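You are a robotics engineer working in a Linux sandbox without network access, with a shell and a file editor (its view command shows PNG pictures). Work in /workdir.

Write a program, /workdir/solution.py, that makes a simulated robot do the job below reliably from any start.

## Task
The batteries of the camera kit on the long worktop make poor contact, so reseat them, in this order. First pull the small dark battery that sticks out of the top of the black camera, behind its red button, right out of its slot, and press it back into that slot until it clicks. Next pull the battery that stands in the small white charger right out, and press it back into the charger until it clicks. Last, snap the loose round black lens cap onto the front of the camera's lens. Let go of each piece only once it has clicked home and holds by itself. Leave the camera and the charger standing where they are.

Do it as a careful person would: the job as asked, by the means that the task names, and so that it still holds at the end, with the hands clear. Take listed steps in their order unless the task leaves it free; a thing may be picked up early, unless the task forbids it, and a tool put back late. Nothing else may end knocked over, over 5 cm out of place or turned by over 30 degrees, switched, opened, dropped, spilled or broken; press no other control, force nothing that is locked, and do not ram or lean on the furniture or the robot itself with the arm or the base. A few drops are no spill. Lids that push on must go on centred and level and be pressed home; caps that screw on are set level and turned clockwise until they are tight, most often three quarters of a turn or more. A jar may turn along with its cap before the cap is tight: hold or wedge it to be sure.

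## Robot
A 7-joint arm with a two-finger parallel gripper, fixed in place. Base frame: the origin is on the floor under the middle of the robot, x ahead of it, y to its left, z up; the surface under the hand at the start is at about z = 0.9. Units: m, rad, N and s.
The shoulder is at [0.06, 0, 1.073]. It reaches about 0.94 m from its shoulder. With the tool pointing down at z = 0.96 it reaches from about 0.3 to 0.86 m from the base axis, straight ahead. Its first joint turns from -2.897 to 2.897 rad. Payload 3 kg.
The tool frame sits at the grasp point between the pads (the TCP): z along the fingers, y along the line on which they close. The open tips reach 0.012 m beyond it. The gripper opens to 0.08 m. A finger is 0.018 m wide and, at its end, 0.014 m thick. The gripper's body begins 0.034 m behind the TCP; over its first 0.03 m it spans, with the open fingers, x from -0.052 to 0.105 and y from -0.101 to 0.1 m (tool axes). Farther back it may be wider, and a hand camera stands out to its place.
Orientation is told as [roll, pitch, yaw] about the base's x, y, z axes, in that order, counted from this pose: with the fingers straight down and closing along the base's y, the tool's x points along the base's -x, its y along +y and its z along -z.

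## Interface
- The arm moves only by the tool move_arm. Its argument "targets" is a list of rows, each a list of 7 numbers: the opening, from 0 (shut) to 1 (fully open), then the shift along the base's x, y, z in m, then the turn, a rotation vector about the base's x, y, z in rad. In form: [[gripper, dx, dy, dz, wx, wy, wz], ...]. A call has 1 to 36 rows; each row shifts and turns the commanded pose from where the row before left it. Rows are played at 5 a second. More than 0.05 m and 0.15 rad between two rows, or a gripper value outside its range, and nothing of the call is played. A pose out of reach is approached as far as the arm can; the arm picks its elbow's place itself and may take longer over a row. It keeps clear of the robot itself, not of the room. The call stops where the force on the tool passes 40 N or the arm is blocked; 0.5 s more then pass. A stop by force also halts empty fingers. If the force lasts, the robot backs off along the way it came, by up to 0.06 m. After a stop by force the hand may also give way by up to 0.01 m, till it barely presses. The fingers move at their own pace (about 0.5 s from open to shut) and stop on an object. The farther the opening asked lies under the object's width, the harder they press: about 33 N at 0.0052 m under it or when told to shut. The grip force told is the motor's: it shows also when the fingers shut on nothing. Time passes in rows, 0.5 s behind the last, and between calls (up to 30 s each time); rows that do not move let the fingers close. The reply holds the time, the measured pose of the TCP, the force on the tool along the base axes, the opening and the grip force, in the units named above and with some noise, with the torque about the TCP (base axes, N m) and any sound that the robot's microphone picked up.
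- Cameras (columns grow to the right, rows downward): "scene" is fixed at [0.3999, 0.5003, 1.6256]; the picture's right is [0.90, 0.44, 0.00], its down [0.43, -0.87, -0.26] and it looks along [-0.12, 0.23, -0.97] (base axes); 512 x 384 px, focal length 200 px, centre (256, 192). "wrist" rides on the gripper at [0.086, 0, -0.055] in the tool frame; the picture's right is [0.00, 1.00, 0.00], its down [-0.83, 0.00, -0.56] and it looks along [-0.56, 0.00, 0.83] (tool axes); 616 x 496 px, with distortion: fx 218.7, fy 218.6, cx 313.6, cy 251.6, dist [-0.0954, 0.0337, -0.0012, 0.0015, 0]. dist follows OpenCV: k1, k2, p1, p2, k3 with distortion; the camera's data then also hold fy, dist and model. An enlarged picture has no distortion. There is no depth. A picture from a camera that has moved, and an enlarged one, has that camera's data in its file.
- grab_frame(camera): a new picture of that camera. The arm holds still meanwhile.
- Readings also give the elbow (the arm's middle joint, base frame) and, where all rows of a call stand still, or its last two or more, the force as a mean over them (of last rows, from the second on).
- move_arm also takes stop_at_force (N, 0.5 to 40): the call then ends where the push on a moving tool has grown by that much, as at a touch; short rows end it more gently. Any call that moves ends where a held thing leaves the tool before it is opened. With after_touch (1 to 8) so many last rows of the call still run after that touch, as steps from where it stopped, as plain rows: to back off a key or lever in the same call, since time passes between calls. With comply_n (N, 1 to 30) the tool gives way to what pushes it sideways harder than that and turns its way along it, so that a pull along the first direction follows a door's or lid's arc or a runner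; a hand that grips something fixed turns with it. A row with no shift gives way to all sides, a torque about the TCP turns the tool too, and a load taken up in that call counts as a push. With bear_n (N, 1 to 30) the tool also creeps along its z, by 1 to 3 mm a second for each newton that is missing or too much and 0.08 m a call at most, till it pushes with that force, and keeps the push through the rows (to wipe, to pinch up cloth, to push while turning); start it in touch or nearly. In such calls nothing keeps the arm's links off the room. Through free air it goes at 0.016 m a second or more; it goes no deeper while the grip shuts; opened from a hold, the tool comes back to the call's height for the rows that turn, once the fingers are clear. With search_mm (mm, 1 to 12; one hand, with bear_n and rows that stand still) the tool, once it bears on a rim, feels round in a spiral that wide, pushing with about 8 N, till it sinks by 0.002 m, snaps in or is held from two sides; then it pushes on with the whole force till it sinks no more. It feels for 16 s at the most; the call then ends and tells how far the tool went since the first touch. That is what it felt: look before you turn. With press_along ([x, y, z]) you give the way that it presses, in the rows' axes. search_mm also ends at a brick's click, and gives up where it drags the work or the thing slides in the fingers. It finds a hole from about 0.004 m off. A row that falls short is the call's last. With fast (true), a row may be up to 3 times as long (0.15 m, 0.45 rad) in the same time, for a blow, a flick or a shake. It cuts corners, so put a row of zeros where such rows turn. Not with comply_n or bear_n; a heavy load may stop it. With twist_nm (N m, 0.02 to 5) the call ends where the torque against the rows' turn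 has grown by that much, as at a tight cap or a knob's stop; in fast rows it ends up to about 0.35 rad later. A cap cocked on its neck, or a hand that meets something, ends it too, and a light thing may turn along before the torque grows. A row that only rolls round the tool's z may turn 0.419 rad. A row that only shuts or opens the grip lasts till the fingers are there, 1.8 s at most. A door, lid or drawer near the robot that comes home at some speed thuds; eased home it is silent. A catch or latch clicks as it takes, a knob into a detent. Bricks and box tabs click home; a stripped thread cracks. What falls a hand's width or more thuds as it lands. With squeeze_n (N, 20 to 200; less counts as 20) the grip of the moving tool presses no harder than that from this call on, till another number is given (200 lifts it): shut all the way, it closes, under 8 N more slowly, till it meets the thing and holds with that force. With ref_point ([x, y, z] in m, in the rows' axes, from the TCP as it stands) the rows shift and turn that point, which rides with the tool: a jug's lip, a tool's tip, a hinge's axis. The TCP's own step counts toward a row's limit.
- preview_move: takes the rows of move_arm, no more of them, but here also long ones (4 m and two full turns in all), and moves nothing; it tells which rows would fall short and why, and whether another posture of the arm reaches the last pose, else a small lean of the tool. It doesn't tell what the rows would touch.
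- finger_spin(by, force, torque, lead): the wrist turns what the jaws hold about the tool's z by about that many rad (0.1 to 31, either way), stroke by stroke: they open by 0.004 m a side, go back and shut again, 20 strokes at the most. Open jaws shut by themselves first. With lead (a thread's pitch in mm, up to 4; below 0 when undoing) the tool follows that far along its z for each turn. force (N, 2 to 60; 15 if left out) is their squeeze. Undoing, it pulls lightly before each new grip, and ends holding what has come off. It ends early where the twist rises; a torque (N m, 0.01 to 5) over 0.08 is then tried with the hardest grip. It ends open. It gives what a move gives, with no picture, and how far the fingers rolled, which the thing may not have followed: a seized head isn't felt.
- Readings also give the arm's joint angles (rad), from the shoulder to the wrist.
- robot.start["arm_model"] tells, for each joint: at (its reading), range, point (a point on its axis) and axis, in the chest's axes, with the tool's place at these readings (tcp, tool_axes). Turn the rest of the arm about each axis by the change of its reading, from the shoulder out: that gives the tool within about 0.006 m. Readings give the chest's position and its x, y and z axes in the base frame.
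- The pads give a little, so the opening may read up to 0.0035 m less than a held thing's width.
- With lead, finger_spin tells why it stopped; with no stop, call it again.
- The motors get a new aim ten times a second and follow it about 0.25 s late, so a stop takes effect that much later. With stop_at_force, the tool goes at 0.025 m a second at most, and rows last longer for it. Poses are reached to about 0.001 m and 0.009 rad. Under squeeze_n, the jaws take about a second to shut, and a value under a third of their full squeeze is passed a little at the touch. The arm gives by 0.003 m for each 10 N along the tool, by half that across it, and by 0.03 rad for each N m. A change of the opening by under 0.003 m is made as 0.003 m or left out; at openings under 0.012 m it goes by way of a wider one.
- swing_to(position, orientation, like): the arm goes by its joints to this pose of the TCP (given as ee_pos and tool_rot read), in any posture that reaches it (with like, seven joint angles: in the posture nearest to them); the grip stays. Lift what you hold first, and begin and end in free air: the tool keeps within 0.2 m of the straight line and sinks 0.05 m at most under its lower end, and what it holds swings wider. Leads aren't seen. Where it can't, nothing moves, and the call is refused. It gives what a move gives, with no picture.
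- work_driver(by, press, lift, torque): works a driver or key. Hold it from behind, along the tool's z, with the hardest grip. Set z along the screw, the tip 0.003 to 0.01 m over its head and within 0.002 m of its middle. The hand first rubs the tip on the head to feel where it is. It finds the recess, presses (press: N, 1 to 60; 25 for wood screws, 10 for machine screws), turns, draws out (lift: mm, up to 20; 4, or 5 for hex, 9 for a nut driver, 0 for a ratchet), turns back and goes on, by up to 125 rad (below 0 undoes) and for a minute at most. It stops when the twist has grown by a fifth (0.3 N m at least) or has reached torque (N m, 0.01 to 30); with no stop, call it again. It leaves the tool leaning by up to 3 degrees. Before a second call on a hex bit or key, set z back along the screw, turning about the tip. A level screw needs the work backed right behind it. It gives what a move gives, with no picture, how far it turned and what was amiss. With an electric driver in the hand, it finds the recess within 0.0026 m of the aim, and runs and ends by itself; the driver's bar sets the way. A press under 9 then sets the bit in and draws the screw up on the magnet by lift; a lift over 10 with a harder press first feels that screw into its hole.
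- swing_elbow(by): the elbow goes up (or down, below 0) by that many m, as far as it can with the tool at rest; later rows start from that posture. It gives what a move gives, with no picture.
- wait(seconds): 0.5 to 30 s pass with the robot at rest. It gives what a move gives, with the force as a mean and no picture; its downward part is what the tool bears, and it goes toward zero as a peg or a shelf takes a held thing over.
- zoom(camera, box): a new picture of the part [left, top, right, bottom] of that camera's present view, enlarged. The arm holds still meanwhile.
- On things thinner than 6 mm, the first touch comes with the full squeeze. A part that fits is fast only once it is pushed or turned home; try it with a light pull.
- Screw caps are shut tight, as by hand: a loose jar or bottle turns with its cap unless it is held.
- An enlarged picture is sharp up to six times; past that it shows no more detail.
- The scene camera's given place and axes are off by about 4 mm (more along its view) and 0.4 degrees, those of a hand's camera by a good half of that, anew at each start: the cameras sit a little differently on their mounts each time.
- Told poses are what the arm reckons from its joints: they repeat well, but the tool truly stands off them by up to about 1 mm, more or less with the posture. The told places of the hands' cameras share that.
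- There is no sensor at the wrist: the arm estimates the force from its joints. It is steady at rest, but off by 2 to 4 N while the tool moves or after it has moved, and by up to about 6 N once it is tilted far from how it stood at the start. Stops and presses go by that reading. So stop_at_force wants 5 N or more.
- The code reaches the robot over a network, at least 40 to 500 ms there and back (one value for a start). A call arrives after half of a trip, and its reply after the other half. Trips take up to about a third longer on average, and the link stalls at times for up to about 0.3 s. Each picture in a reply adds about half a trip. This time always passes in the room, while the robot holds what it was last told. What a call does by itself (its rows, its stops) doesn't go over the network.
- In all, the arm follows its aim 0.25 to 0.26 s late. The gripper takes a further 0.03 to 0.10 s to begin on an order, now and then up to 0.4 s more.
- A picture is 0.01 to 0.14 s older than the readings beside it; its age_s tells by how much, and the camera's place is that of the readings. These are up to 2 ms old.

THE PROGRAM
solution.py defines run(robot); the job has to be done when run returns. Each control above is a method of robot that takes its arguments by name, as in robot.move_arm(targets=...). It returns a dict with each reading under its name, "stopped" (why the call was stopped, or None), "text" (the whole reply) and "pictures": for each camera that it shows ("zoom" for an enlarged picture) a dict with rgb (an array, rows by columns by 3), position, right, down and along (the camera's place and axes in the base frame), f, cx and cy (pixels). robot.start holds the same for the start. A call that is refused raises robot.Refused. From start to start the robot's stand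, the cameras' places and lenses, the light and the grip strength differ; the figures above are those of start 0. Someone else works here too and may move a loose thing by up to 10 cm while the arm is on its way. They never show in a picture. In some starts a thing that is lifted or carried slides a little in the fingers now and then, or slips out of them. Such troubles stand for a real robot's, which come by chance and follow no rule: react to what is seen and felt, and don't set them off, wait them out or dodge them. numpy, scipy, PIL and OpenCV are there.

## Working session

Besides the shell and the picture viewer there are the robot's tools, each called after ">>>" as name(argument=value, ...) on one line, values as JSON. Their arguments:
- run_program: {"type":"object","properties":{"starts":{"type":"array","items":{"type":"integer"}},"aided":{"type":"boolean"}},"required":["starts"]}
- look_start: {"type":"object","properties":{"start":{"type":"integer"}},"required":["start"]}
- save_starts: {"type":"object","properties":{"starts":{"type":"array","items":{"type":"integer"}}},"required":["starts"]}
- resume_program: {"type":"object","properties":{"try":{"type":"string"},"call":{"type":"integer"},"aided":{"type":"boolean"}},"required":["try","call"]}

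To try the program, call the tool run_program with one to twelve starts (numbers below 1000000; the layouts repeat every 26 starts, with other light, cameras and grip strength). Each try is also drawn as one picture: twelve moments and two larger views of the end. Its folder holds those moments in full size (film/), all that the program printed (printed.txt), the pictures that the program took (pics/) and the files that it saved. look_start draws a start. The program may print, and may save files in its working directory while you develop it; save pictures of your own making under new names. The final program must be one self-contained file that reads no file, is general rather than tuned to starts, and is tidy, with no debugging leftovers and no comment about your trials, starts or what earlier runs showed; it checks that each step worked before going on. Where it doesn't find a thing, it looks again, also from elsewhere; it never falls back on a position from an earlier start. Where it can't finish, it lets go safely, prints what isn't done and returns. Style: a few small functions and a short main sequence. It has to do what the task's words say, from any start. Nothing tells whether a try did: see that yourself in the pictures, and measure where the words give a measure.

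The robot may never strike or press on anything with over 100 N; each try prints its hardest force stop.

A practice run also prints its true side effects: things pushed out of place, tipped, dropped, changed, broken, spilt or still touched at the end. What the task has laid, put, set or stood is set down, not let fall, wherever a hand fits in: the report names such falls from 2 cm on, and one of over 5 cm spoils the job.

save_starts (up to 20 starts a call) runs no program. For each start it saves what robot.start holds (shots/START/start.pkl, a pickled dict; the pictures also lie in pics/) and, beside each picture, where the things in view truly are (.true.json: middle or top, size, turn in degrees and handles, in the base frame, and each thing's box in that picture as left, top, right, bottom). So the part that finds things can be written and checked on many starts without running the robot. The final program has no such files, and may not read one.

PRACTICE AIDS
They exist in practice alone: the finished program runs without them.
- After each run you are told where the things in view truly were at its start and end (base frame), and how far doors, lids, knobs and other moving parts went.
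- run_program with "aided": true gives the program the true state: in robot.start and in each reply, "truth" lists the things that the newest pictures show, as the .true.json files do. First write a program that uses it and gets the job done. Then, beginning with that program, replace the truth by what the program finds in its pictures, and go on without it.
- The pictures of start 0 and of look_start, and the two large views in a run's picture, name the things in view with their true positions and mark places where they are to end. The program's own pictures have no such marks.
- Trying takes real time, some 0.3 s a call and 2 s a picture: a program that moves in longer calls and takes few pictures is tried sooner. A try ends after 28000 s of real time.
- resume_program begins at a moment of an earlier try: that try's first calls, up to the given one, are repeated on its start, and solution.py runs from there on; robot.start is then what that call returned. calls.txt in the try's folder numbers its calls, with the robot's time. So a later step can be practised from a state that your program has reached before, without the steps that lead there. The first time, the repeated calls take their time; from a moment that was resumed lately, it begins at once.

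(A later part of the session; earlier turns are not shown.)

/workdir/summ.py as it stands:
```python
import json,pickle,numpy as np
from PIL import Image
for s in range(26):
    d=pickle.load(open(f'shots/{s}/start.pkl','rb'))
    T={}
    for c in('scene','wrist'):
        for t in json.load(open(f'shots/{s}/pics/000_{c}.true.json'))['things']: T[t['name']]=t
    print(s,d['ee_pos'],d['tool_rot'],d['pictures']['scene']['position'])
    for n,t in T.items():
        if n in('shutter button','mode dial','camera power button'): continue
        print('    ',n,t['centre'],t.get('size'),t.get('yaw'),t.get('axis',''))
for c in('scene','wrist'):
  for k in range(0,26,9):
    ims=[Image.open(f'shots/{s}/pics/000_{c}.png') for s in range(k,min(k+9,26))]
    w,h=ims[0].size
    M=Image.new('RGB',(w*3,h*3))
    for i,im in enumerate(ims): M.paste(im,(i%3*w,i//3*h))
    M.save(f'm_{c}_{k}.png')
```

>>> run_program(starts=[32,33,36,37,38,39,40,41,42,43,44,45])

```text
start 32: the program ran to its end; ended at 159 s after 93 calls; force stops 0; side effects: none; picture: runs/062_start32/film.png
truly, at the start (base frame, m): camera middle [0.31, 0.726, 0.948], turned 0.0 degrees; battery charger middle [0.1, 0.776, 0.921], turned 0.0 degrees; lens focus ring middle [0.312, 0.682, 0.937], turned to 0.0 degrees (shut 0.0, open 90.0)
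truly, at the end (base frame, m): camera middle [0.31, 0.727, 0.948], turned 1.0 degrees; battery charger middle [0.099, 0.777, 0.921], turned 0.0 degrees; lens focus ring middle [0.313, 0.683, 0.937], turned to 0.7 degrees (shut 0.0, open 90.0); shutter button middle [0.259, 0.699, 0.973], slid to -0.0 (shut 0.0, open 0.002); lens cap middle [0.313, 0.661, 0.937], turned 1.0 degrees; camera power button middle [0.258, 0.722, 0.973], slid to -0.0 (shut 0.0, open 0.002); mode dial middle [0.354, 0.739, 0.978], turned to 0.0 degrees (shut 0.0, open 200.0); camera battery middle [0.261, 0.75, 0.963], turned 1.0 degrees; spare battery middle [0.099, 0.784, 0.948], turned 0.0 degrees; top drawer middle [0.368, 0.578, 0.769], slid to 0.0 (shut 0.0, open 0.475); teaspoon middle [0.58, 0.66, 0.907], turned 10.0 degrees; battery charger cord middle [0.118, 0.95, 0.935]
truly, parts that move: lens focus ring turns from 0 (shut) to 90 (open) degrees: 0 at the start, 0 to 0.7 on the way, 0.7 at the end; mode dial turns from 0 (shut) to 200 (open) degrees: 0 at the start, 0 to 0 on the way, 0 at the end; top drawer slides from 0 (shut) to 475 (open) mm: 0 at the start, 0 to 0 on the way, 0 at the end; shutter button slides from 0 (shut) to 2 (open) mm: -0 at the start, -0 to -0 on the way, -0 at the end; camera power button slides from 0 (shut) to 2 (open) mm: -0 at the start, -0 to -0 on the way, -0 at the end; second drawer slides from 0 (shut) to 475 (open) mm: 0 at the start, 0 to 0 on the way, 0 at the end; kettle lid turns from 0 (shut) to 82 (open) degrees: -0 at the start, -0 to -0 on the way, -0 at the end; kettle switch turns from 0 (shut) to 14 (open) degrees: 0 at the start, 0 to 0 on the way, 0 at the end

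start 33: the program ran to its end; ended at 134 s after 95 calls; force stops 0; side effects: none; picture: runs/062_start33/film.png
truly, at the start (base frame, m): camera middle [0.31, 0.676, 0.948], turned 0.0 degrees; battery charger middle [0.1, 0.726, 0.921], turned 0.0 degrees; lens focus ring middle [0.312, 0.632, 0.937], turned to 0.0 degrees (shut 0.0, open 90.0)
truly, at the end (base frame, m): camera middle [0.312, 0.677, 0.948], turned 0.0 degrees; battery charger middle [0.1, 0.727, 0.921], turned 0.0 degrees; lens focus ring middle [0.314, 0.633, 0.937], turned to 0.4 degrees (shut 0.0, open 90.0); shutter button middle [0.26, 0.65, 0.973], slid to -0.0 (shut 0.0, open 0.002); lens cap middle [0.314, 0.611, 0.937], turned 0.0 degrees; camera power button middle [0.26, 0.673, 0.973], slid to -0.0 (shut 0.0, open 0.002); mode dial middle [0.356, 0.688, 0.978], turned to 0.0 degrees (shut 0.0, open 200.0); camera battery middle [0.263, 0.701, 0.963], turned 0.0 degrees; spare battery middle [0.1, 0.733, 0.948], turned 0.0 degrees; top drawer middle [0.368, 0.528, 0.769], slid to 0.0 (shut 0.0, open 0.475); teaspoon middle [0.58, 0.61, 0.907], turned 10.0 degrees; battery charger cord middle [0.118, 0.9, 0.935]
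truly, parts that move: lens focus ring turns from 0 (shut) to 90 (open) degrees: 0 at the start, 0 to 0.5 on the way, 0.4 at the end; shutter button slides from 0 (shut) to 2 (open) mm: -0 at the start, -0 to -0 on the way, -0 at the end; camera power button slides from 0 (shut) to 2 (open) mm: -0 at the start, -0 to -0 on the way, -0 at the end; mode dial turns from 0 (shut) to 200 (open) degrees: 0 at the start, 0 to 0 on the way, 0 at the end; top drawer slides from 0 (shut) to 475 (open) mm: 0 at the start, 0 to 0 on the way, 0 at the end; second drawer slides from 0 (shut) to 475 (open) mm: 0 at the start, 0 to 0 on the way, 0 at the end; kettle lid turns from 0 (shut) to 82 (open) degrees: -0 at the start, -0 to -0 on the way, -0 at the end; kettle switch turns from 0 (shut) to 14 (open) degrees: 0 at the start, 0 to 0 on the way, 0 at the end

start 36: the program ran to its end; ended at 122 s after 100 calls; force stops 0; side effects: none; picture: runs/062_start36/film.png
truly, at the start (base frame, m): camera middle [0.31, 0.726, 0.948], turned 0.0 degrees; battery charger middle [0.1, 0.776, 0.921], turned 0.0 degrees; lens focus ring middle [0.312, 0.682, 0.937], turned to 0.0 degrees (shut 0.0, open 90.0); shutter button middle [0.258, 0.699, 0.973], slid to -0.0 (shut 0.0, open 0.002); camera power button middle [0.258, 0.722, 0.973], slid to -0.0 (shut 0.0, open 0.002); mode dial middle [0.354, 0.737, 0.978], turned to 0.0 degrees (shut 0.0, open 200.0); camera battery middle [0.261, 0.749, 0.962], turned 0.0 degrees; lens cap middle [0.5, 0.55, 0.905], turned 0.0 degrees; spare battery middle [0.1, 0.782, 0.947], turned 0.0 degrees
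truly, at the end (base frame, m): camera middle [0.31, 0.73, 0.948], turned 1.0 degrees; battery charger middle [0.1, 0.777, 0.921], turned 0.0 degrees; lens focus ring middle [0.312, 0.686, 0.937], turned to 1.4 degrees (shut 0.0, open 90.0); shutter button middle [0.258, 0.702, 0.973], slid to -0.0 (shut 0.0, open 0.002); lens cap middle [0.313, 0.664, 0.937], turned 1.0 degrees; camera power button middle [0.258, 0.725, 0.973], slid to -0.0 (shut 0.0, open 0.002); mode dial middle [0.354, 0.742, 0.978], turned to 0.0 degrees (shut 0.0, open 200.0); camera battery middle [0.261, 0.753, 0.963], turned 1.0 degrees; spare battery middle [0.1, 0.784, 0.948], turned 0.0 degrees; teaspoon middle [0.58, 0.66, 0.907], turned 10.0 degrees; battery charger cord middle [0.119, 0.951, 0.935]
truly, parts that move: lens focus ring turns from 0 (shut) to 90 (open) degrees: 0 at the start, 0 to 1.5 on the way, 1.4 at the end; shutter button slides from 0 (shut) to 2 (open) mm: -0 at the start, -0 to -0 on the way, -0 at the end; camera power button slides from 0 (shut) to 2 (open) mm: -0 at the start, -0 to -0 on the way, -0 at the end; mode dial turns from 0 (shut) to 200 (open) degrees: 0 at the start, 0 to 0 on the way, 0 at the end; top drawer slides from 0 (shut) to 475 (open) mm: 0 at the start, 0 to 0 on the way, 0 at the end; second drawer slides from 0 (shut) to 475 (open) mm: 0 at the start, 0 to 0 on the way, 0 at the end; kettle lid turns from 0 (shut) to 82 (open) degrees: -0 at the start, -0 to -0 on the way, -0 at the end; kettle switch turns from 0 (shut) to 14 (open) degrees: 0 at the start, 0 to 0 on the way, 0 at the end

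start 37: the program ran to its end; ended at 115 s after 91 calls; force stops 0; side effects: none; picture: runs/062_start37/film.png
truly, at the start (base frame, m): camera middle [0.31, 0.676, 0.948], turned 0.0 degrees; battery charger middle [0.1, 0.726, 0.921], turned 0.0 degrees; lens focus ring middle [0.312, 0.632, 0.937], turned to 0.0 degrees (shut 0.0, open 90.0); jar of kidney beans middle [-0.122, 0.949, 1.342], turned -7.0 degrees; kitchen roll middle [-0.148, 0.943, 1.181], turned 0.0 degrees; tea towel middle [-0.202, 0.74, 0.903], its own corners [[-0.316, 0.573, 0.901], [-0.311, 0.575, 0.903], [-0.312, 0.582, 0.904], [-0.312, 0.586, 0.906]], 27% lying open; jar of cereal rings middle [-0.234, 0.949, 1.342], turned -15.0 degrees; jar of coffee beans middle [-0.01, 0.949, 1.342], turned 1.0 degrees
truly, at the end (base frame, m): camera middle [0.312, 0.679, 0.948], turned 1.0 degrees; battery charger middle [0.1, 0.726, 0.921], turned 0.0 degrees; lens focus ring middle [0.314, 0.635, 0.937], turned to 0.9 degrees (shut 0.0, open 90.0); shutter button middle [0.26, 0.652, 0.973], slid to -0.0 (shut 0.0, open 0.002); lens cap middle [0.314, 0.613, 0.937], turned 1.0 degrees; camera power button middle [0.26, 0.675, 0.973], slid to -0.0 (shut 0.0, open 0.002); mode dial middle [0.356, 0.691, 0.978], turned to 0.0 degrees (shut 0.0, open 200.0); camera battery middle [0.263, 0.702, 0.963], turned 1.0 degrees; spare battery middle [0.1, 0.732, 0.948], turned 0.0 degrees; teaspoon middle [0.58, 0.61, 0.907], turned 10.0 degrees; battery charger cord middle [0.119, 0.899, 0.935]
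truly, parts that move: lens focus ring turns from 0 (shut) to 90 (open) degrees: 0 at the start, 0 to 0.9 on the way, 0.9 at the end; mode dial turns from 0 (shut) to 200 (open) degrees: 0 at the start, 0 to 0 on the way, 0 at the end; top drawer slides from 0 (shut) to 475 (open) mm: 0 at the start, 0 to 0 on the way, 0 at the end; shutter button slides from 0 (shut) to 2 (open) mm: -0 at the start, -0 to -0 on the way, -0 at the end; camera power button slides from 0 (shut) to 2 (open) mm: -0 at the start, -0 to -0 on the way, -0 at the end; kettle lid turns from 0 (shut) to 82 (open) degrees: -0 at the start, -0 to -0 on the way, -0 at the end; kettle switch turns from 0 (shut) to 14 (open) degrees: 0 at the start, 0 to 0 on the way, 0 at the end

start 38: the program ran to its end; ended at 113 s after 88 calls; force stops 0; side effects: none; picture: runs/062_start38/film.png
truly, at the start (base frame, m): camera middle [0.36, 0.626, 0.948], turned 0.0 degrees; battery charger middle [0.15, 0.676, 0.921], turned 0.0 degrees; lens focus ring middle [0.362, 0.582, 0.937], turned to 0.0 degrees (shut 0.0, open 90.0); spare battery middle [0.15, 0.682, 0.947], turned 0.0 degrees; jar of coffee beans middle [0.04, 0.899, 1.342], turned 1.0 degrees; camera battery middle [0.311, 0.649, 0.962], turned 0.0 degrees; jar of corn flakes middle [0.152, 0.899, 1.342], turned 9.0 degrees; lid middle [0.04, 0.899, 1.427], turned 1.0 degrees; tea towel middle [-0.152, 0.69, 0.903], its own corners [[-0.266, 0.523, 0.901], [-0.261, 0.525, 0.903], [-0.262, 0.532, 0.904], [-0.262, 0.536, 0.906]], 27% lying open; lid middle [0.152, 0.899, 1.427], turned 9.0 degrees; jar of chickpeas middle [0.264, 0.899, 1.342], turned 17.0 degrees; mode dial middle [0.404, 0.637, 0.978],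 turned to 0.0 degrees (shut 0.0, open 200.0); battery charger cord middle [0.169, 0.85, 0.935]; battery charger plug middle [0.18, 0.951, 1.07], turned 0.0 degrees
truly, at the end (base frame, m): camera middle [0.36, 0.633, 0.948], turned 1.0 degrees; battery charger middle [0.15, 0.676, 0.921], turned 0.0 degrees; lens focus ring middle [0.363, 0.589, 0.937], turned to 0.4 degrees (shut 0.0, open 90.0); shutter button middle [0.309, 0.605, 0.973], slid to -0.0 (shut 0.0, open 0.002); lens cap middle [0.363, 0.568, 0.937], turned 1.0 degrees; camera power button middle [0.308, 0.628, 0.973], slid to -0.0 (shut 0.0, open 0.002); mode dial middle [0.404, 0.645, 0.978], turned to 0.0 degrees (shut 0.0, open 200.0); camera battery middle [0.311, 0.656, 0.963], turned 1.0 degrees; spare battery middle [0.15, 0.683, 0.948], turned 0.0 degrees; top drawer middle [0.418, 0.478, 0.769], slid to 0.0 (shut 0.0, open 0.475); teaspoon middle [0.63, 0.56, 0.907], turned 10.0 degrees; battery charger cord middle [0.169, 0.85, 0.935]
truly, parts that move: lens focus ring turns from 0 (shut) to 90 (open) degrees: 0 at the start, 0 to 0.4 on the way, 0.4 at the end; mode dial turns from 0 (shut) to 200 (open) degrees: 0 at the start, 0 to 0 on the way, 0 at the end; shutter button slides from 0 (shut) to 2 (open) mm: -0 at the start, -0 to -0 on the way, -0 at the end; top drawer slides from 0 (shut) to 475 (open) mm: 0 at the start, 0 to 0 on the way, 0 at the end; camera power button slides from 0 (shut) to 2 (open) mm: -0 at the start, -0 to -0 on the way, -0 at the end; second drawer slides from 0 (shut) to 475 (open) mm: 0 at the start, 0 to 0 on the way, 0 at the end; kettle lid turns from 0 (shut) to 82 (open) degrees: -0 at the start, -0 to -0 on the way, -0 at the end; kettle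 switch turns from 0 (shut) to 14 (open) degrees: 0 at the start, 0 to 0 on the way, 0 at the end

start 39: the program ran to its end; ended at 105 s after 87 calls; force stops 0; side effects: none; picture: runs/062_start39/film.png
truly, at the start (base frame, m): camera middle [0.676, -0.36, 0.948], turned -90.0 degrees; battery charger middle [0.726, -0.15, 0.921], turned -90.0 degrees; lens focus ring middle [0.632, -0.362, 0.937], turned to 0.0 degrees (shut 0.0, open 90.0); mode dial middle [0.687, -0.404, 0.978], turned to 0.0 degrees (shut 0.0, open 200.0); camera battery middle [0.699, -0.311, 0.962], turned -90.0 degrees; lens cap middle [0.5, -0.55, 0.905], turned -90.0 degrees; spare battery middle [0.732, -0.15, 0.947], turned -90.0 degrees
truly, at the end (base frame, m): camera middle [0.681, -0.359, 0.948], turned -88.0 degrees; battery charger middle [0.726, -0.15, 0.921], turned -90.0 degrees; lens focus ring middle [0.637, -0.362, 0.937], turned to 1.1 degrees (shut 0.0, open 90.0); shutter button middle [0.652, -0.308, 0.973], slid to -0.0 (shut 0.0, open 0.002); lens cap middle [0.615, -0.363, 0.937], turned -88.0 degrees; camera power button middle [0.675, -0.307, 0.973], slid to -0.0 (shut 0.0, open 0.002); mode dial middle [0.693, -0.403, 0.978], turned to 0.0 degrees (shut 0.0, open 200.0); camera battery middle [0.703, -0.309, 0.963], turned -88.0 degrees; spare battery middle [0.732, -0.149, 0.948], turned -90.0 degrees; top drawer middle [0.528, -0.418, 0.769], slid to 0.0 (shut 0.0, open 0.475); teaspoon middle [0.61, -0.63, 0.907], turned -80.0 degrees; battery charger cord middle [0.9, -0.169, 0.935]
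truly, parts that move: lens focus ring turns from 0 (shut) to 90 (open) degrees: 0 at the start, 0 to 1.1 on the way, 1.1 at the end; mode dial turns from 0 (shut) to 200 (open) degrees: 0 at the start, 0 to 0 on the way, 0 at the end; top drawer slides from 0 (shut) to 475 (open) mm: 0 at the start, 0 to 0 on the way, 0 at the end; shutter button slides from 0 (shut) to 2 (open) mm: -0 at the start, -0 to -0 on the way, -0 at the end; camera power button slides from 0 (shut) to 2 (open) mm: -0 at the start, -0 to -0 on the way, -0 at the end; second drawer slides from 0 (shut) to 475 (open) mm: 0 at the start, 0 to 0 on the way, 0 at the end; kettle lid turns from 0 (shut) to 82 (open) degrees: -0 at the start, -0 to -0 on the way, -0 at the end; kettle switch turns from 0 (shut) to 14 (open) degrees: 0 at the start, 0 to 0 on the way, 0 at the end

start 40: the program ran to its end; ended at 130 s after 106 calls; force stops 0; side effects: none; picture: runs/062_start40/film.png
truly, at the start (base frame, m): camera middle [0.31, 0.726, 0.948], turned 0.0 degrees; battery charger middle [0.1, 0.776, 0.921], turned 0.0 degrees; lens focus ring middle [0.312, 0.682, 0.937], turned to 0.0 degrees (shut 0.0, open 90.0)
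truly, at the end (base frame, m): camera middle [0.308, 0.73, 0.948], turned 2.0 degrees; battery charger middle [0.099, 0.776, 0.921], turned 0.0 degrees; lens focus ring middle [0.312, 0.686, 0.937], turned to 0.6 degrees (shut 0.0, open 90.0); shutter button middle [0.257, 0.701, 0.973], slid to -0.0 (shut 0.0, open 0.002); lens cap middle [0.312, 0.664, 0.937], turned 2.0 degrees; camera power button middle [0.256, 0.724, 0.973], slid to -0.0 (shut 0.0, open 0.002); mode dial middle [0.351, 0.742, 0.978], turned to 0.0 degrees (shut 0.0, open 200.0); camera battery middle [0.258, 0.752, 0.963], turned 2.0 degrees; spare battery middle [0.099, 0.783, 0.948], turned 0.0 degrees; top drawer middle [0.368, 0.578, 0.769], slid to 0.0 (shut 0.0, open 0.475); teaspoon middle [0.58, 0.66, 0.907], turned 10.0 degrees; battery charger cord middle [0.118, 0.95, 0.935]
truly, parts that move: lens focus ring turns from 0 (shut) to 90 (open) degrees: 0 at the start, 0 to 0.9 on the way, 0.6 at the end; shutter button slides from 0 (shut) to 2 (open) mm: -0 at the start, -0 to -0 on the way, -0 at the end; camera power button slides from 0 (shut) to 2 (open) mm: -0 at the start, -0 to -0 on the way, -0 at the end; mode dial turns from 0 (shut) to 200 (open) degrees: 0 at the start, 0 to 0 on the way, 0 at the end; top drawer slides from 0 (shut) to 475 (open) mm: 0 at the start, 0 to 0 on the way, 0 at the end; second drawer slides from 0 (shut) to 475 (open) mm: 0 at the start, 0 to 0 on the way, 0 at the end; kettle lid turns from 0 (shut) to 82 (open) degrees: -0 at the start, -0 to -0 on the way, -0 at the end; kettle switch turns from 0 (shut) to 14 (open) degrees: 0 at the start, 0 to 0 on the way, 0 at the end

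start 41: the program ran to its end; ended at 127 s after 92 calls; force stops 0; side effects: none; picture: runs/062_start41/film.png
truly, at the start (base frame, m): camera middle [0.31, 0.676, 0.948], turned 0.0 degrees; battery charger middle [0.1, 0.726, 0.921], turned 0.0 degrees; lens focus ring middle [0.312, 0.632, 0.937], turned to 0.0 degrees (shut 0.0, open 90.0)
truly, at the end (base frame, m): camera middle [0.31, 0.679, 0.948], turned 2.0 degrees; battery charger middle [0.1, 0.726, 0.921], turned 0.0 degrees; lens focus ring middle [0.314, 0.635, 0.937], turned to 0.4 degrees (shut 0.0, open 90.0); shutter button middle [0.259, 0.65, 0.973], slid to -0.0 (shut 0.0, open 0.002); lens cap middle [0.314, 0.613, 0.937], turned 2.0 degrees; camera power button middle [0.259, 0.673, 0.973], slid to -0.0 (shut 0.0, open 0.002); mode dial middle [0.354, 0.691, 0.978], turned to 0.0 degrees (shut 0.0, open 200.0); camera battery middle [0.261, 0.701, 0.963], turned 2.0 degrees; spare battery middle [0.1, 0.733, 0.948], turned 0.0 degrees; top drawer middle [0.368, 0.528, 0.769], slid to 0.0 (shut 0.0, open 0.475); teaspoon middle [0.58, 0.61, 0.907], turned 10.0 degrees; battery charger cord middle [0.119, 0.9, 0.935]
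truly, parts that move: lens focus ring turns from 0 (shut) to 90 (open) degrees: 0 at the start, 0 to 0.5 on the way, 0.4 at the end; shutter button slides from 0 (shut) to 2 (open) mm: -0 at the start, -0 to -0 on the way, -0 at the end; mode dial turns from 0 (shut) to 200 (open) degrees: 0 at the start, 0 to 0 on the way, 0 at the end; top drawer slides from 0 (shut) to 475 (open) mm: 0 at the start, 0 to 0 on the way, 0 at the end; camera power button slides from 0 (shut) to 2 (open) mm: -0 at the start, -0 to -0 on the way, -0 at the end; second drawer slides from 0 (shut) to 475 (open) mm: 0 at the start, 0 to 0 on the way, 0 at the end; kettle lid turns from 0 (shut) to 82 (open) degrees: -0 at the start, -0 to -0 on the way, -0 at the end; kettle switch turns from 0 (shut) to 14 (open) degrees: 0 at the start, 0 to 0 on the way, 0 at the end

start 42: the program ran to its end; ended at 116 s after 88 calls; force stops 0; side effects: none; picture: runs/062_start42/film.png
truly, at the start (base frame, m): camera middle [0.676, -0.36, 0.948], turned -90.0 degrees; battery charger middle [0.726, -0.15, 0.921], turned -90.0 degrees; lens focus ring middle [0.632, -0.362, 0.937], turned to 0.0 degrees (shut 0.0, open 90.0)
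truly, at the end (base frame, m): camera middle [0.679, -0.36, 0.948], turned -89.0 degrees; battery charger middle [0.726, -0.15, 0.921], turned -90.0 degrees; lens focus ring middle [0.635, -0.363, 0.937], turned to 0.5 degrees (shut 0.0, open 90.0); shutter button middle [0.651, -0.309, 0.973], slid to -0.0 (shut 0.0, open 0.002); lens cap middle [0.613, -0.364, 0.937], turned -89.0 degrees; camera power button middle [0.674, -0.308, 0.973], slid to -0.0 (shut 0.0, open 0.002); mode dial middle [0.691, -0.404, 0.978], turned to 0.0 degrees (shut 0.0, open 200.0); camera battery middle [0.701, -0.311, 0.963], turned -89.0 degrees; spare battery middle [0.732, -0.15, 0.948], turned -90.0 degrees; top drawer middle [0.528, -0.418, 0.769], slid to 0.0 (shut 0.0, open 0.475); teaspoon middle [0.61, -0.63, 0.907], turned -80.0 degrees; battery charger cord middle [0.9, -0.169, 0.935]
truly, parts that move: lens focus ring turns from 0 (shut) to 90 (open) degrees: 0 at the start, 0 to 0.5 on the way, 0.5 at the end; mode dial turns from 0 (shut) to 200 (open) degrees: 0 at the start, 0 to 0 on the way, 0 at the end; top drawer slides from 0 (shut) to 475 (open) mm: 0 at the start, 0 to 0 on the way, 0 at the end; shutter button slides from 0 (shut) to 2 (open) mm: -0 at the start, -0 to -0 on the way, -0 at the end; camera power button slides from 0 (shut) to 2 (open) mm: -0 at the start, -0 to -0 on the way, -0 at the end; second drawer slides from 0 (shut) to 475 (open) mm: 0 at the start, 0 to 0 on the way, 0 at the end; kettle lid turns from 0 (shut) to 82 (open) degrees: -0 at the start, -0 to -0 on the way, -0 at the end; kettle switch turns from 0 (shut) to 14 (open) degrees: 0 at the start, 0 to 0 on the way, 0 at the end

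start 43: the program ran to its end; ended at 148 s after 90 calls; force stops 0; side effects: none; picture: runs/062_start43/film.png
truly, at the start (base frame, m): camera middle [0.31, 0.726, 0.948], turned 0.0 degrees; battery charger middle [0.1, 0.776, 0.921], turned 0.0 degrees; lens focus ring middle [0.312, 0.682, 0.937], turned to 0.0 degrees (shut 0.0, open 90.0)
truly, at the end (base frame, m): camera middle [0.311, 0.728, 0.948], turned 1.0 degrees; battery charger middle [0.101, 0.776, 0.921], turned 0.0 degrees; lens focus ring middle [0.314, 0.684, 0.937], turned to 0.5 degrees (shut 0.0, open 90.0); shutter button middle [0.26, 0.7, 0.973], slid to -0.0 (shut 0.0, open 0.002); lens cap middle [0.314, 0.662, 0.937], turned 1.0 degrees; camera power button middle [0.259, 0.723, 0.973], slid to -0.0 (shut 0.0, open 0.002); mode dial middle [0.355, 0.739, 0.978], turned to 0.0 degrees (shut 0.0, open 200.0); camera battery middle [0.262, 0.751, 0.963], turned 0.0 degrees; spare battery middle [0.101, 0.782, 0.948], turned 0.0 degrees; teaspoon middle [0.58, 0.66, 0.907], turned 10.0 degrees; battery charger cord middle [0.119, 0.949, 0.935]
truly, parts that move: lens focus ring turns from 0 (shut) to 90 (open) degrees: 0 at the start, 0 to 0.9 on the way, 0.5 at the end; mode dial turns from 0 (shut) to 200 (open) degrees: 0 at the start, 0 to 0 on the way, 0 at the end; top drawer slides from 0 (shut) to 475 (open) mm: 0 at the start, 0 to 0 on the way, 0 at the end; shutter button slides from 0 (shut) to 2 (open) mm: -0 at the start, -0 to -0 on the way, -0 at the end; camera power button slides from 0 (shut) to 2 (open) mm: -0 at the start, -0 to -0 on the way, -0 at the end; second drawer slides from 0 (shut) to 475 (open) mm: 0 at the start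, 0 to 0 on the way, 0 at the end; kettle lid turns from 0 (shut) to 82 (open) degrees: -0 at the start, -0 to -0 on the way, -0 at the end; kettle switch turns from 0 (shut) to 14 (open) degrees: 0 at the start, 0 to 0 on the way, 0 at the end

start 44: the program ran to its end; ended at 113 s after 95 calls; force stops 0; side effects: none; picture: runs/062_start44/film.png
truly, at the start (base frame, m): camera middle [0.31, 0.676, 0.948], turned 0.0 degrees; battery charger middle [0.1, 0.726, 0.921], turned 0.0 degrees; lens focus ring middle [0.312, 0.632, 0.937], turned to 0.0 degrees (shut 0.0, open 90.0); shutter button middle [0.258, 0.649, 0.973], slid to -0.0 (shut 0.0, open 0.002); spare battery middle [0.1, 0.732, 0.947], turned 0.0 degrees; camera battery middle [0.261, 0.699, 0.962], turned 0.0 degrees; jar of corn flakes middle [0.102, 0.949, 1.342], turned 9.0 degrees; mode dial middle [0.354, 0.687, 0.978], turned to 0.0 degrees (shut 0.0, open 200.0); jar of chickpeas middle [0.214, 0.949, 1.342], turned 17.0 degrees; lid middle [0.102, 0.949, 1.427], turned 9.0 degrees
truly, at the end (base frame, m): camera middle [0.313, 0.678, 0.948], turned 0.0 degrees; battery charger middle [0.1, 0.727, 0.921], turned 0.0 degrees; lens focus ring middle [0.315, 0.634, 0.937], turned to 0.5 degrees (shut 0.0, open 90.0); shutter button middle [0.261, 0.651, 0.973], slid to -0.0 (shut 0.0, open 0.002); lens cap middle [0.315, 0.612, 0.937], turned 0.0 degrees; camera power button middle [0.261, 0.674, 0.973], slid to -0.0 (shut 0.0, open 0.002); mode dial middle [0.357, 0.689, 0.978], turned to 0.0 degrees (shut 0.0, open 200.0); camera battery middle [0.264, 0.702, 0.963], turned 0.0 degrees; spare battery middle [0.1, 0.733, 0.948], turned 0.0 degrees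; top drawer middle [0.368, 0.528, 0.769], slid to 0.0 (shut 0.0, open 0.475); teaspoon middle [0.58, 0.61, 0.907], turned 10.0 degrees; battery charger cord middle [0.119, 0.9, 0.935]
truly, parts that move: lens focus ring turns from 0 (shut) to 90 (open) degrees: 0 at the start, 0 to 0.5 on the way, 0.5 at the end; shutter button slides from 0 (shut) to 2 (open) mm: -0 at the start, -0 to -0 on the way, -0 at the end; mode dial turns from 0 (shut) to 200 (open) degrees: 0 at the start, 0 to 0 on the way, 0 at the end; top drawer slides from 0 (shut) to 475 (open) mm: 0 at the start, 0 to 0 on the way, 0 at the end; camera power button slides from 0 (shut) to 2 (open) mm: -0 at the start, -0 to -0 on the way, -0 at the end; kettle lid turns from 0 (shut) to 82 (open) degrees: -0 at the start, -0 to -0 on the way, -0 at the end; kettle switch turns from 0 (shut) to 14 (open) degrees: 0 at the start, 0 to 0 on the way, 0 at the end

start 45: the program ran to its end; ended at 120 s after 88 calls; force stops 0; side effects: none; picture: runs/062_start45/film.png
truly, at the start (base frame, m): camera middle [0.31, 0.726, 0.948], turned 0.0 degrees; battery charger middle [0.1, 0.776, 0.921], turned 0.0 degrees; lens focus ring middle [0.312, 0.682, 0.937], turned to 0.0 degrees (shut 0.0, open 90.0); shutter button middle [0.258, 0.699, 0.973], slid to -0.0 (shut 0.0, open 0.002); camera power button middle [0.258, 0.722, 0.973], slid to -0.0 (shut 0.0, open 0.002); mode dial middle [0.354, 0.737, 0.978], turned to 0.0 degrees (shut 0.0, open 200.0); camera battery middle [0.261, 0.749, 0.962], turned 0.0 degrees; lens cap middle [0.5, 0.55, 0.905], turned 0.0 degrees
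truly, at the end (base frame, m): camera middle [0.311, 0.729, 0.948], turned 1.0 degrees; battery charger middle [0.1, 0.776, 0.921], turned 0.0 degrees; lens focus ring middle [0.314, 0.685, 0.937], turned to 0.5 degrees (shut 0.0, open 90.0); shutter button middle [0.26, 0.701, 0.973], slid to -0.0 (shut 0.0, open 0.002); lens cap middle [0.315, 0.663, 0.937], turned 1.0 degrees; camera power button middle [0.259, 0.724, 0.973], slid to -0.0 (shut 0.0, open 0.002); mode dial middle [0.355, 0.741, 0.978], turned to 0.0 degrees (shut 0.0, open 200.0); camera battery middle [0.262, 0.752, 0.963], turned 1.0 degrees; spare battery middle [0.1, 0.783, 0.948], turned 0.0 degrees; top drawer middle [0.368, 0.578, 0.769], slid to 0.0 (shut 0.0, open 0.475); teaspoon middle [0.58, 0.66, 0.907], turned 10.0 degrees; battery charger cord middle [0.119, 0.95, 0.935]
truly, parts that move: lens focus ring turns from 0 (shut) to 90 (open) degrees: 0 at the start, 0 to 0.6 on the way, 0.5 at the end; shutter button slides from 0 (shut) to 2 (open) mm: -0 at the start, -0 to -0 on the way, -0 at the end; camera power button slides from 0 (shut) to 2 (open) mm: -0 at the start, -0 to -0 on the way, -0 at the end; mode dial turns from 0 (shut) to 200 (open) degrees: 0 at the start, 0 to 0 on the way, 0 at the end; top drawer slides from 0 (shut) to 475 (open) mm: 0 at the start, 0 to 0 on the way, 0 at the end; second drawer slides from 0 (shut) to 475 (open) mm: 0 at the start, 0 to 0 on the way, 0 at the end; kettle lid turns from 0 (shut) to 82 (open) degrees: -0 at the start, -0 to -0 on the way, -0 at the end; kettle switch turns from 0 (shut) to 14 (open) degrees: 0 at the start, 0 to 0 on the way, 0 at the end
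```

```bash
cd /workdir/v2 && python summ.py 062; cp main.py main_062.py
```

```text
32 159s in; in; T(-0.1,-0.8); DONE
33 134s swing [1.976 -0.351 0.363 0.67 0.066 1.276 0.981]; swing [0.593 -0.337 0.0 0.668 0.007 1.271 0.003]; swing [0.574 -0.365 0.028 1.969 0.007 1.539 -0.003]; in; in; T(-0.1,-1.1); DONE
36 122s seat [-1.3 -0.1 1.0] F 4.2; in; seat [0.2 -0.4 1.0] F 3.0; in; f(0.3,-0.3); T(0.8,-1.2); DONE
37 115s in; enter [-0.8 -0.3 14.7] 0.0298; arrow [1.2 0.4 4.0]; in; T(0.2,-0.6); DONE
38 113s in; in; inhand [0.9 -0.3 -6.0]; T(0.5,-0.2); DONE
39 105s in; in; T(0.7,-0.1); DONE
40 130s swing [1.963 -0.326 0.386 0.625 0.052 1.3 0.983]; swing [0.599 -0.337 -0.002 0.667 0.005 1.272 -0.005]; swing [0.586 -0.37 0.017 1.976 0.005 1.532 0.003]; survey 3.4 [2.0 0.9 -6.8 -3.3 2.5 1.2]; seat [0.4 -1.0 1.4] F 1.3; in; seat [0.0 -0.2 1.5] F 0.8; in; T(-0.5,-0.7); <draw_back:pop>; T(0.5,-0.9); DONE
41 127s in; in; T(0.8,0.1); DONE
42 115s in; seat [0.2 0.9 0.8] F -0.3; in; T(-0.5,-1.2); DONE
43 148s in; lever -0.08 False; in; T(-0.2,-0.9); DONE
44 113s enter [0.0 -0.8 28.7] 0.0291; arrow [0.5 0.6 4.0]; enter [1.0 -1.0 28.4] 0.0291; <enter_slot:stopped in row 2: it sank and bears again, or is >; search [0.8 -0.6 0.1] 0.0291; in; T(0.2,-0.4); DONE
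45 120s in; in; inhand [2.7 0.2 -0.8]; T(0.4,-0.8); DONE
```

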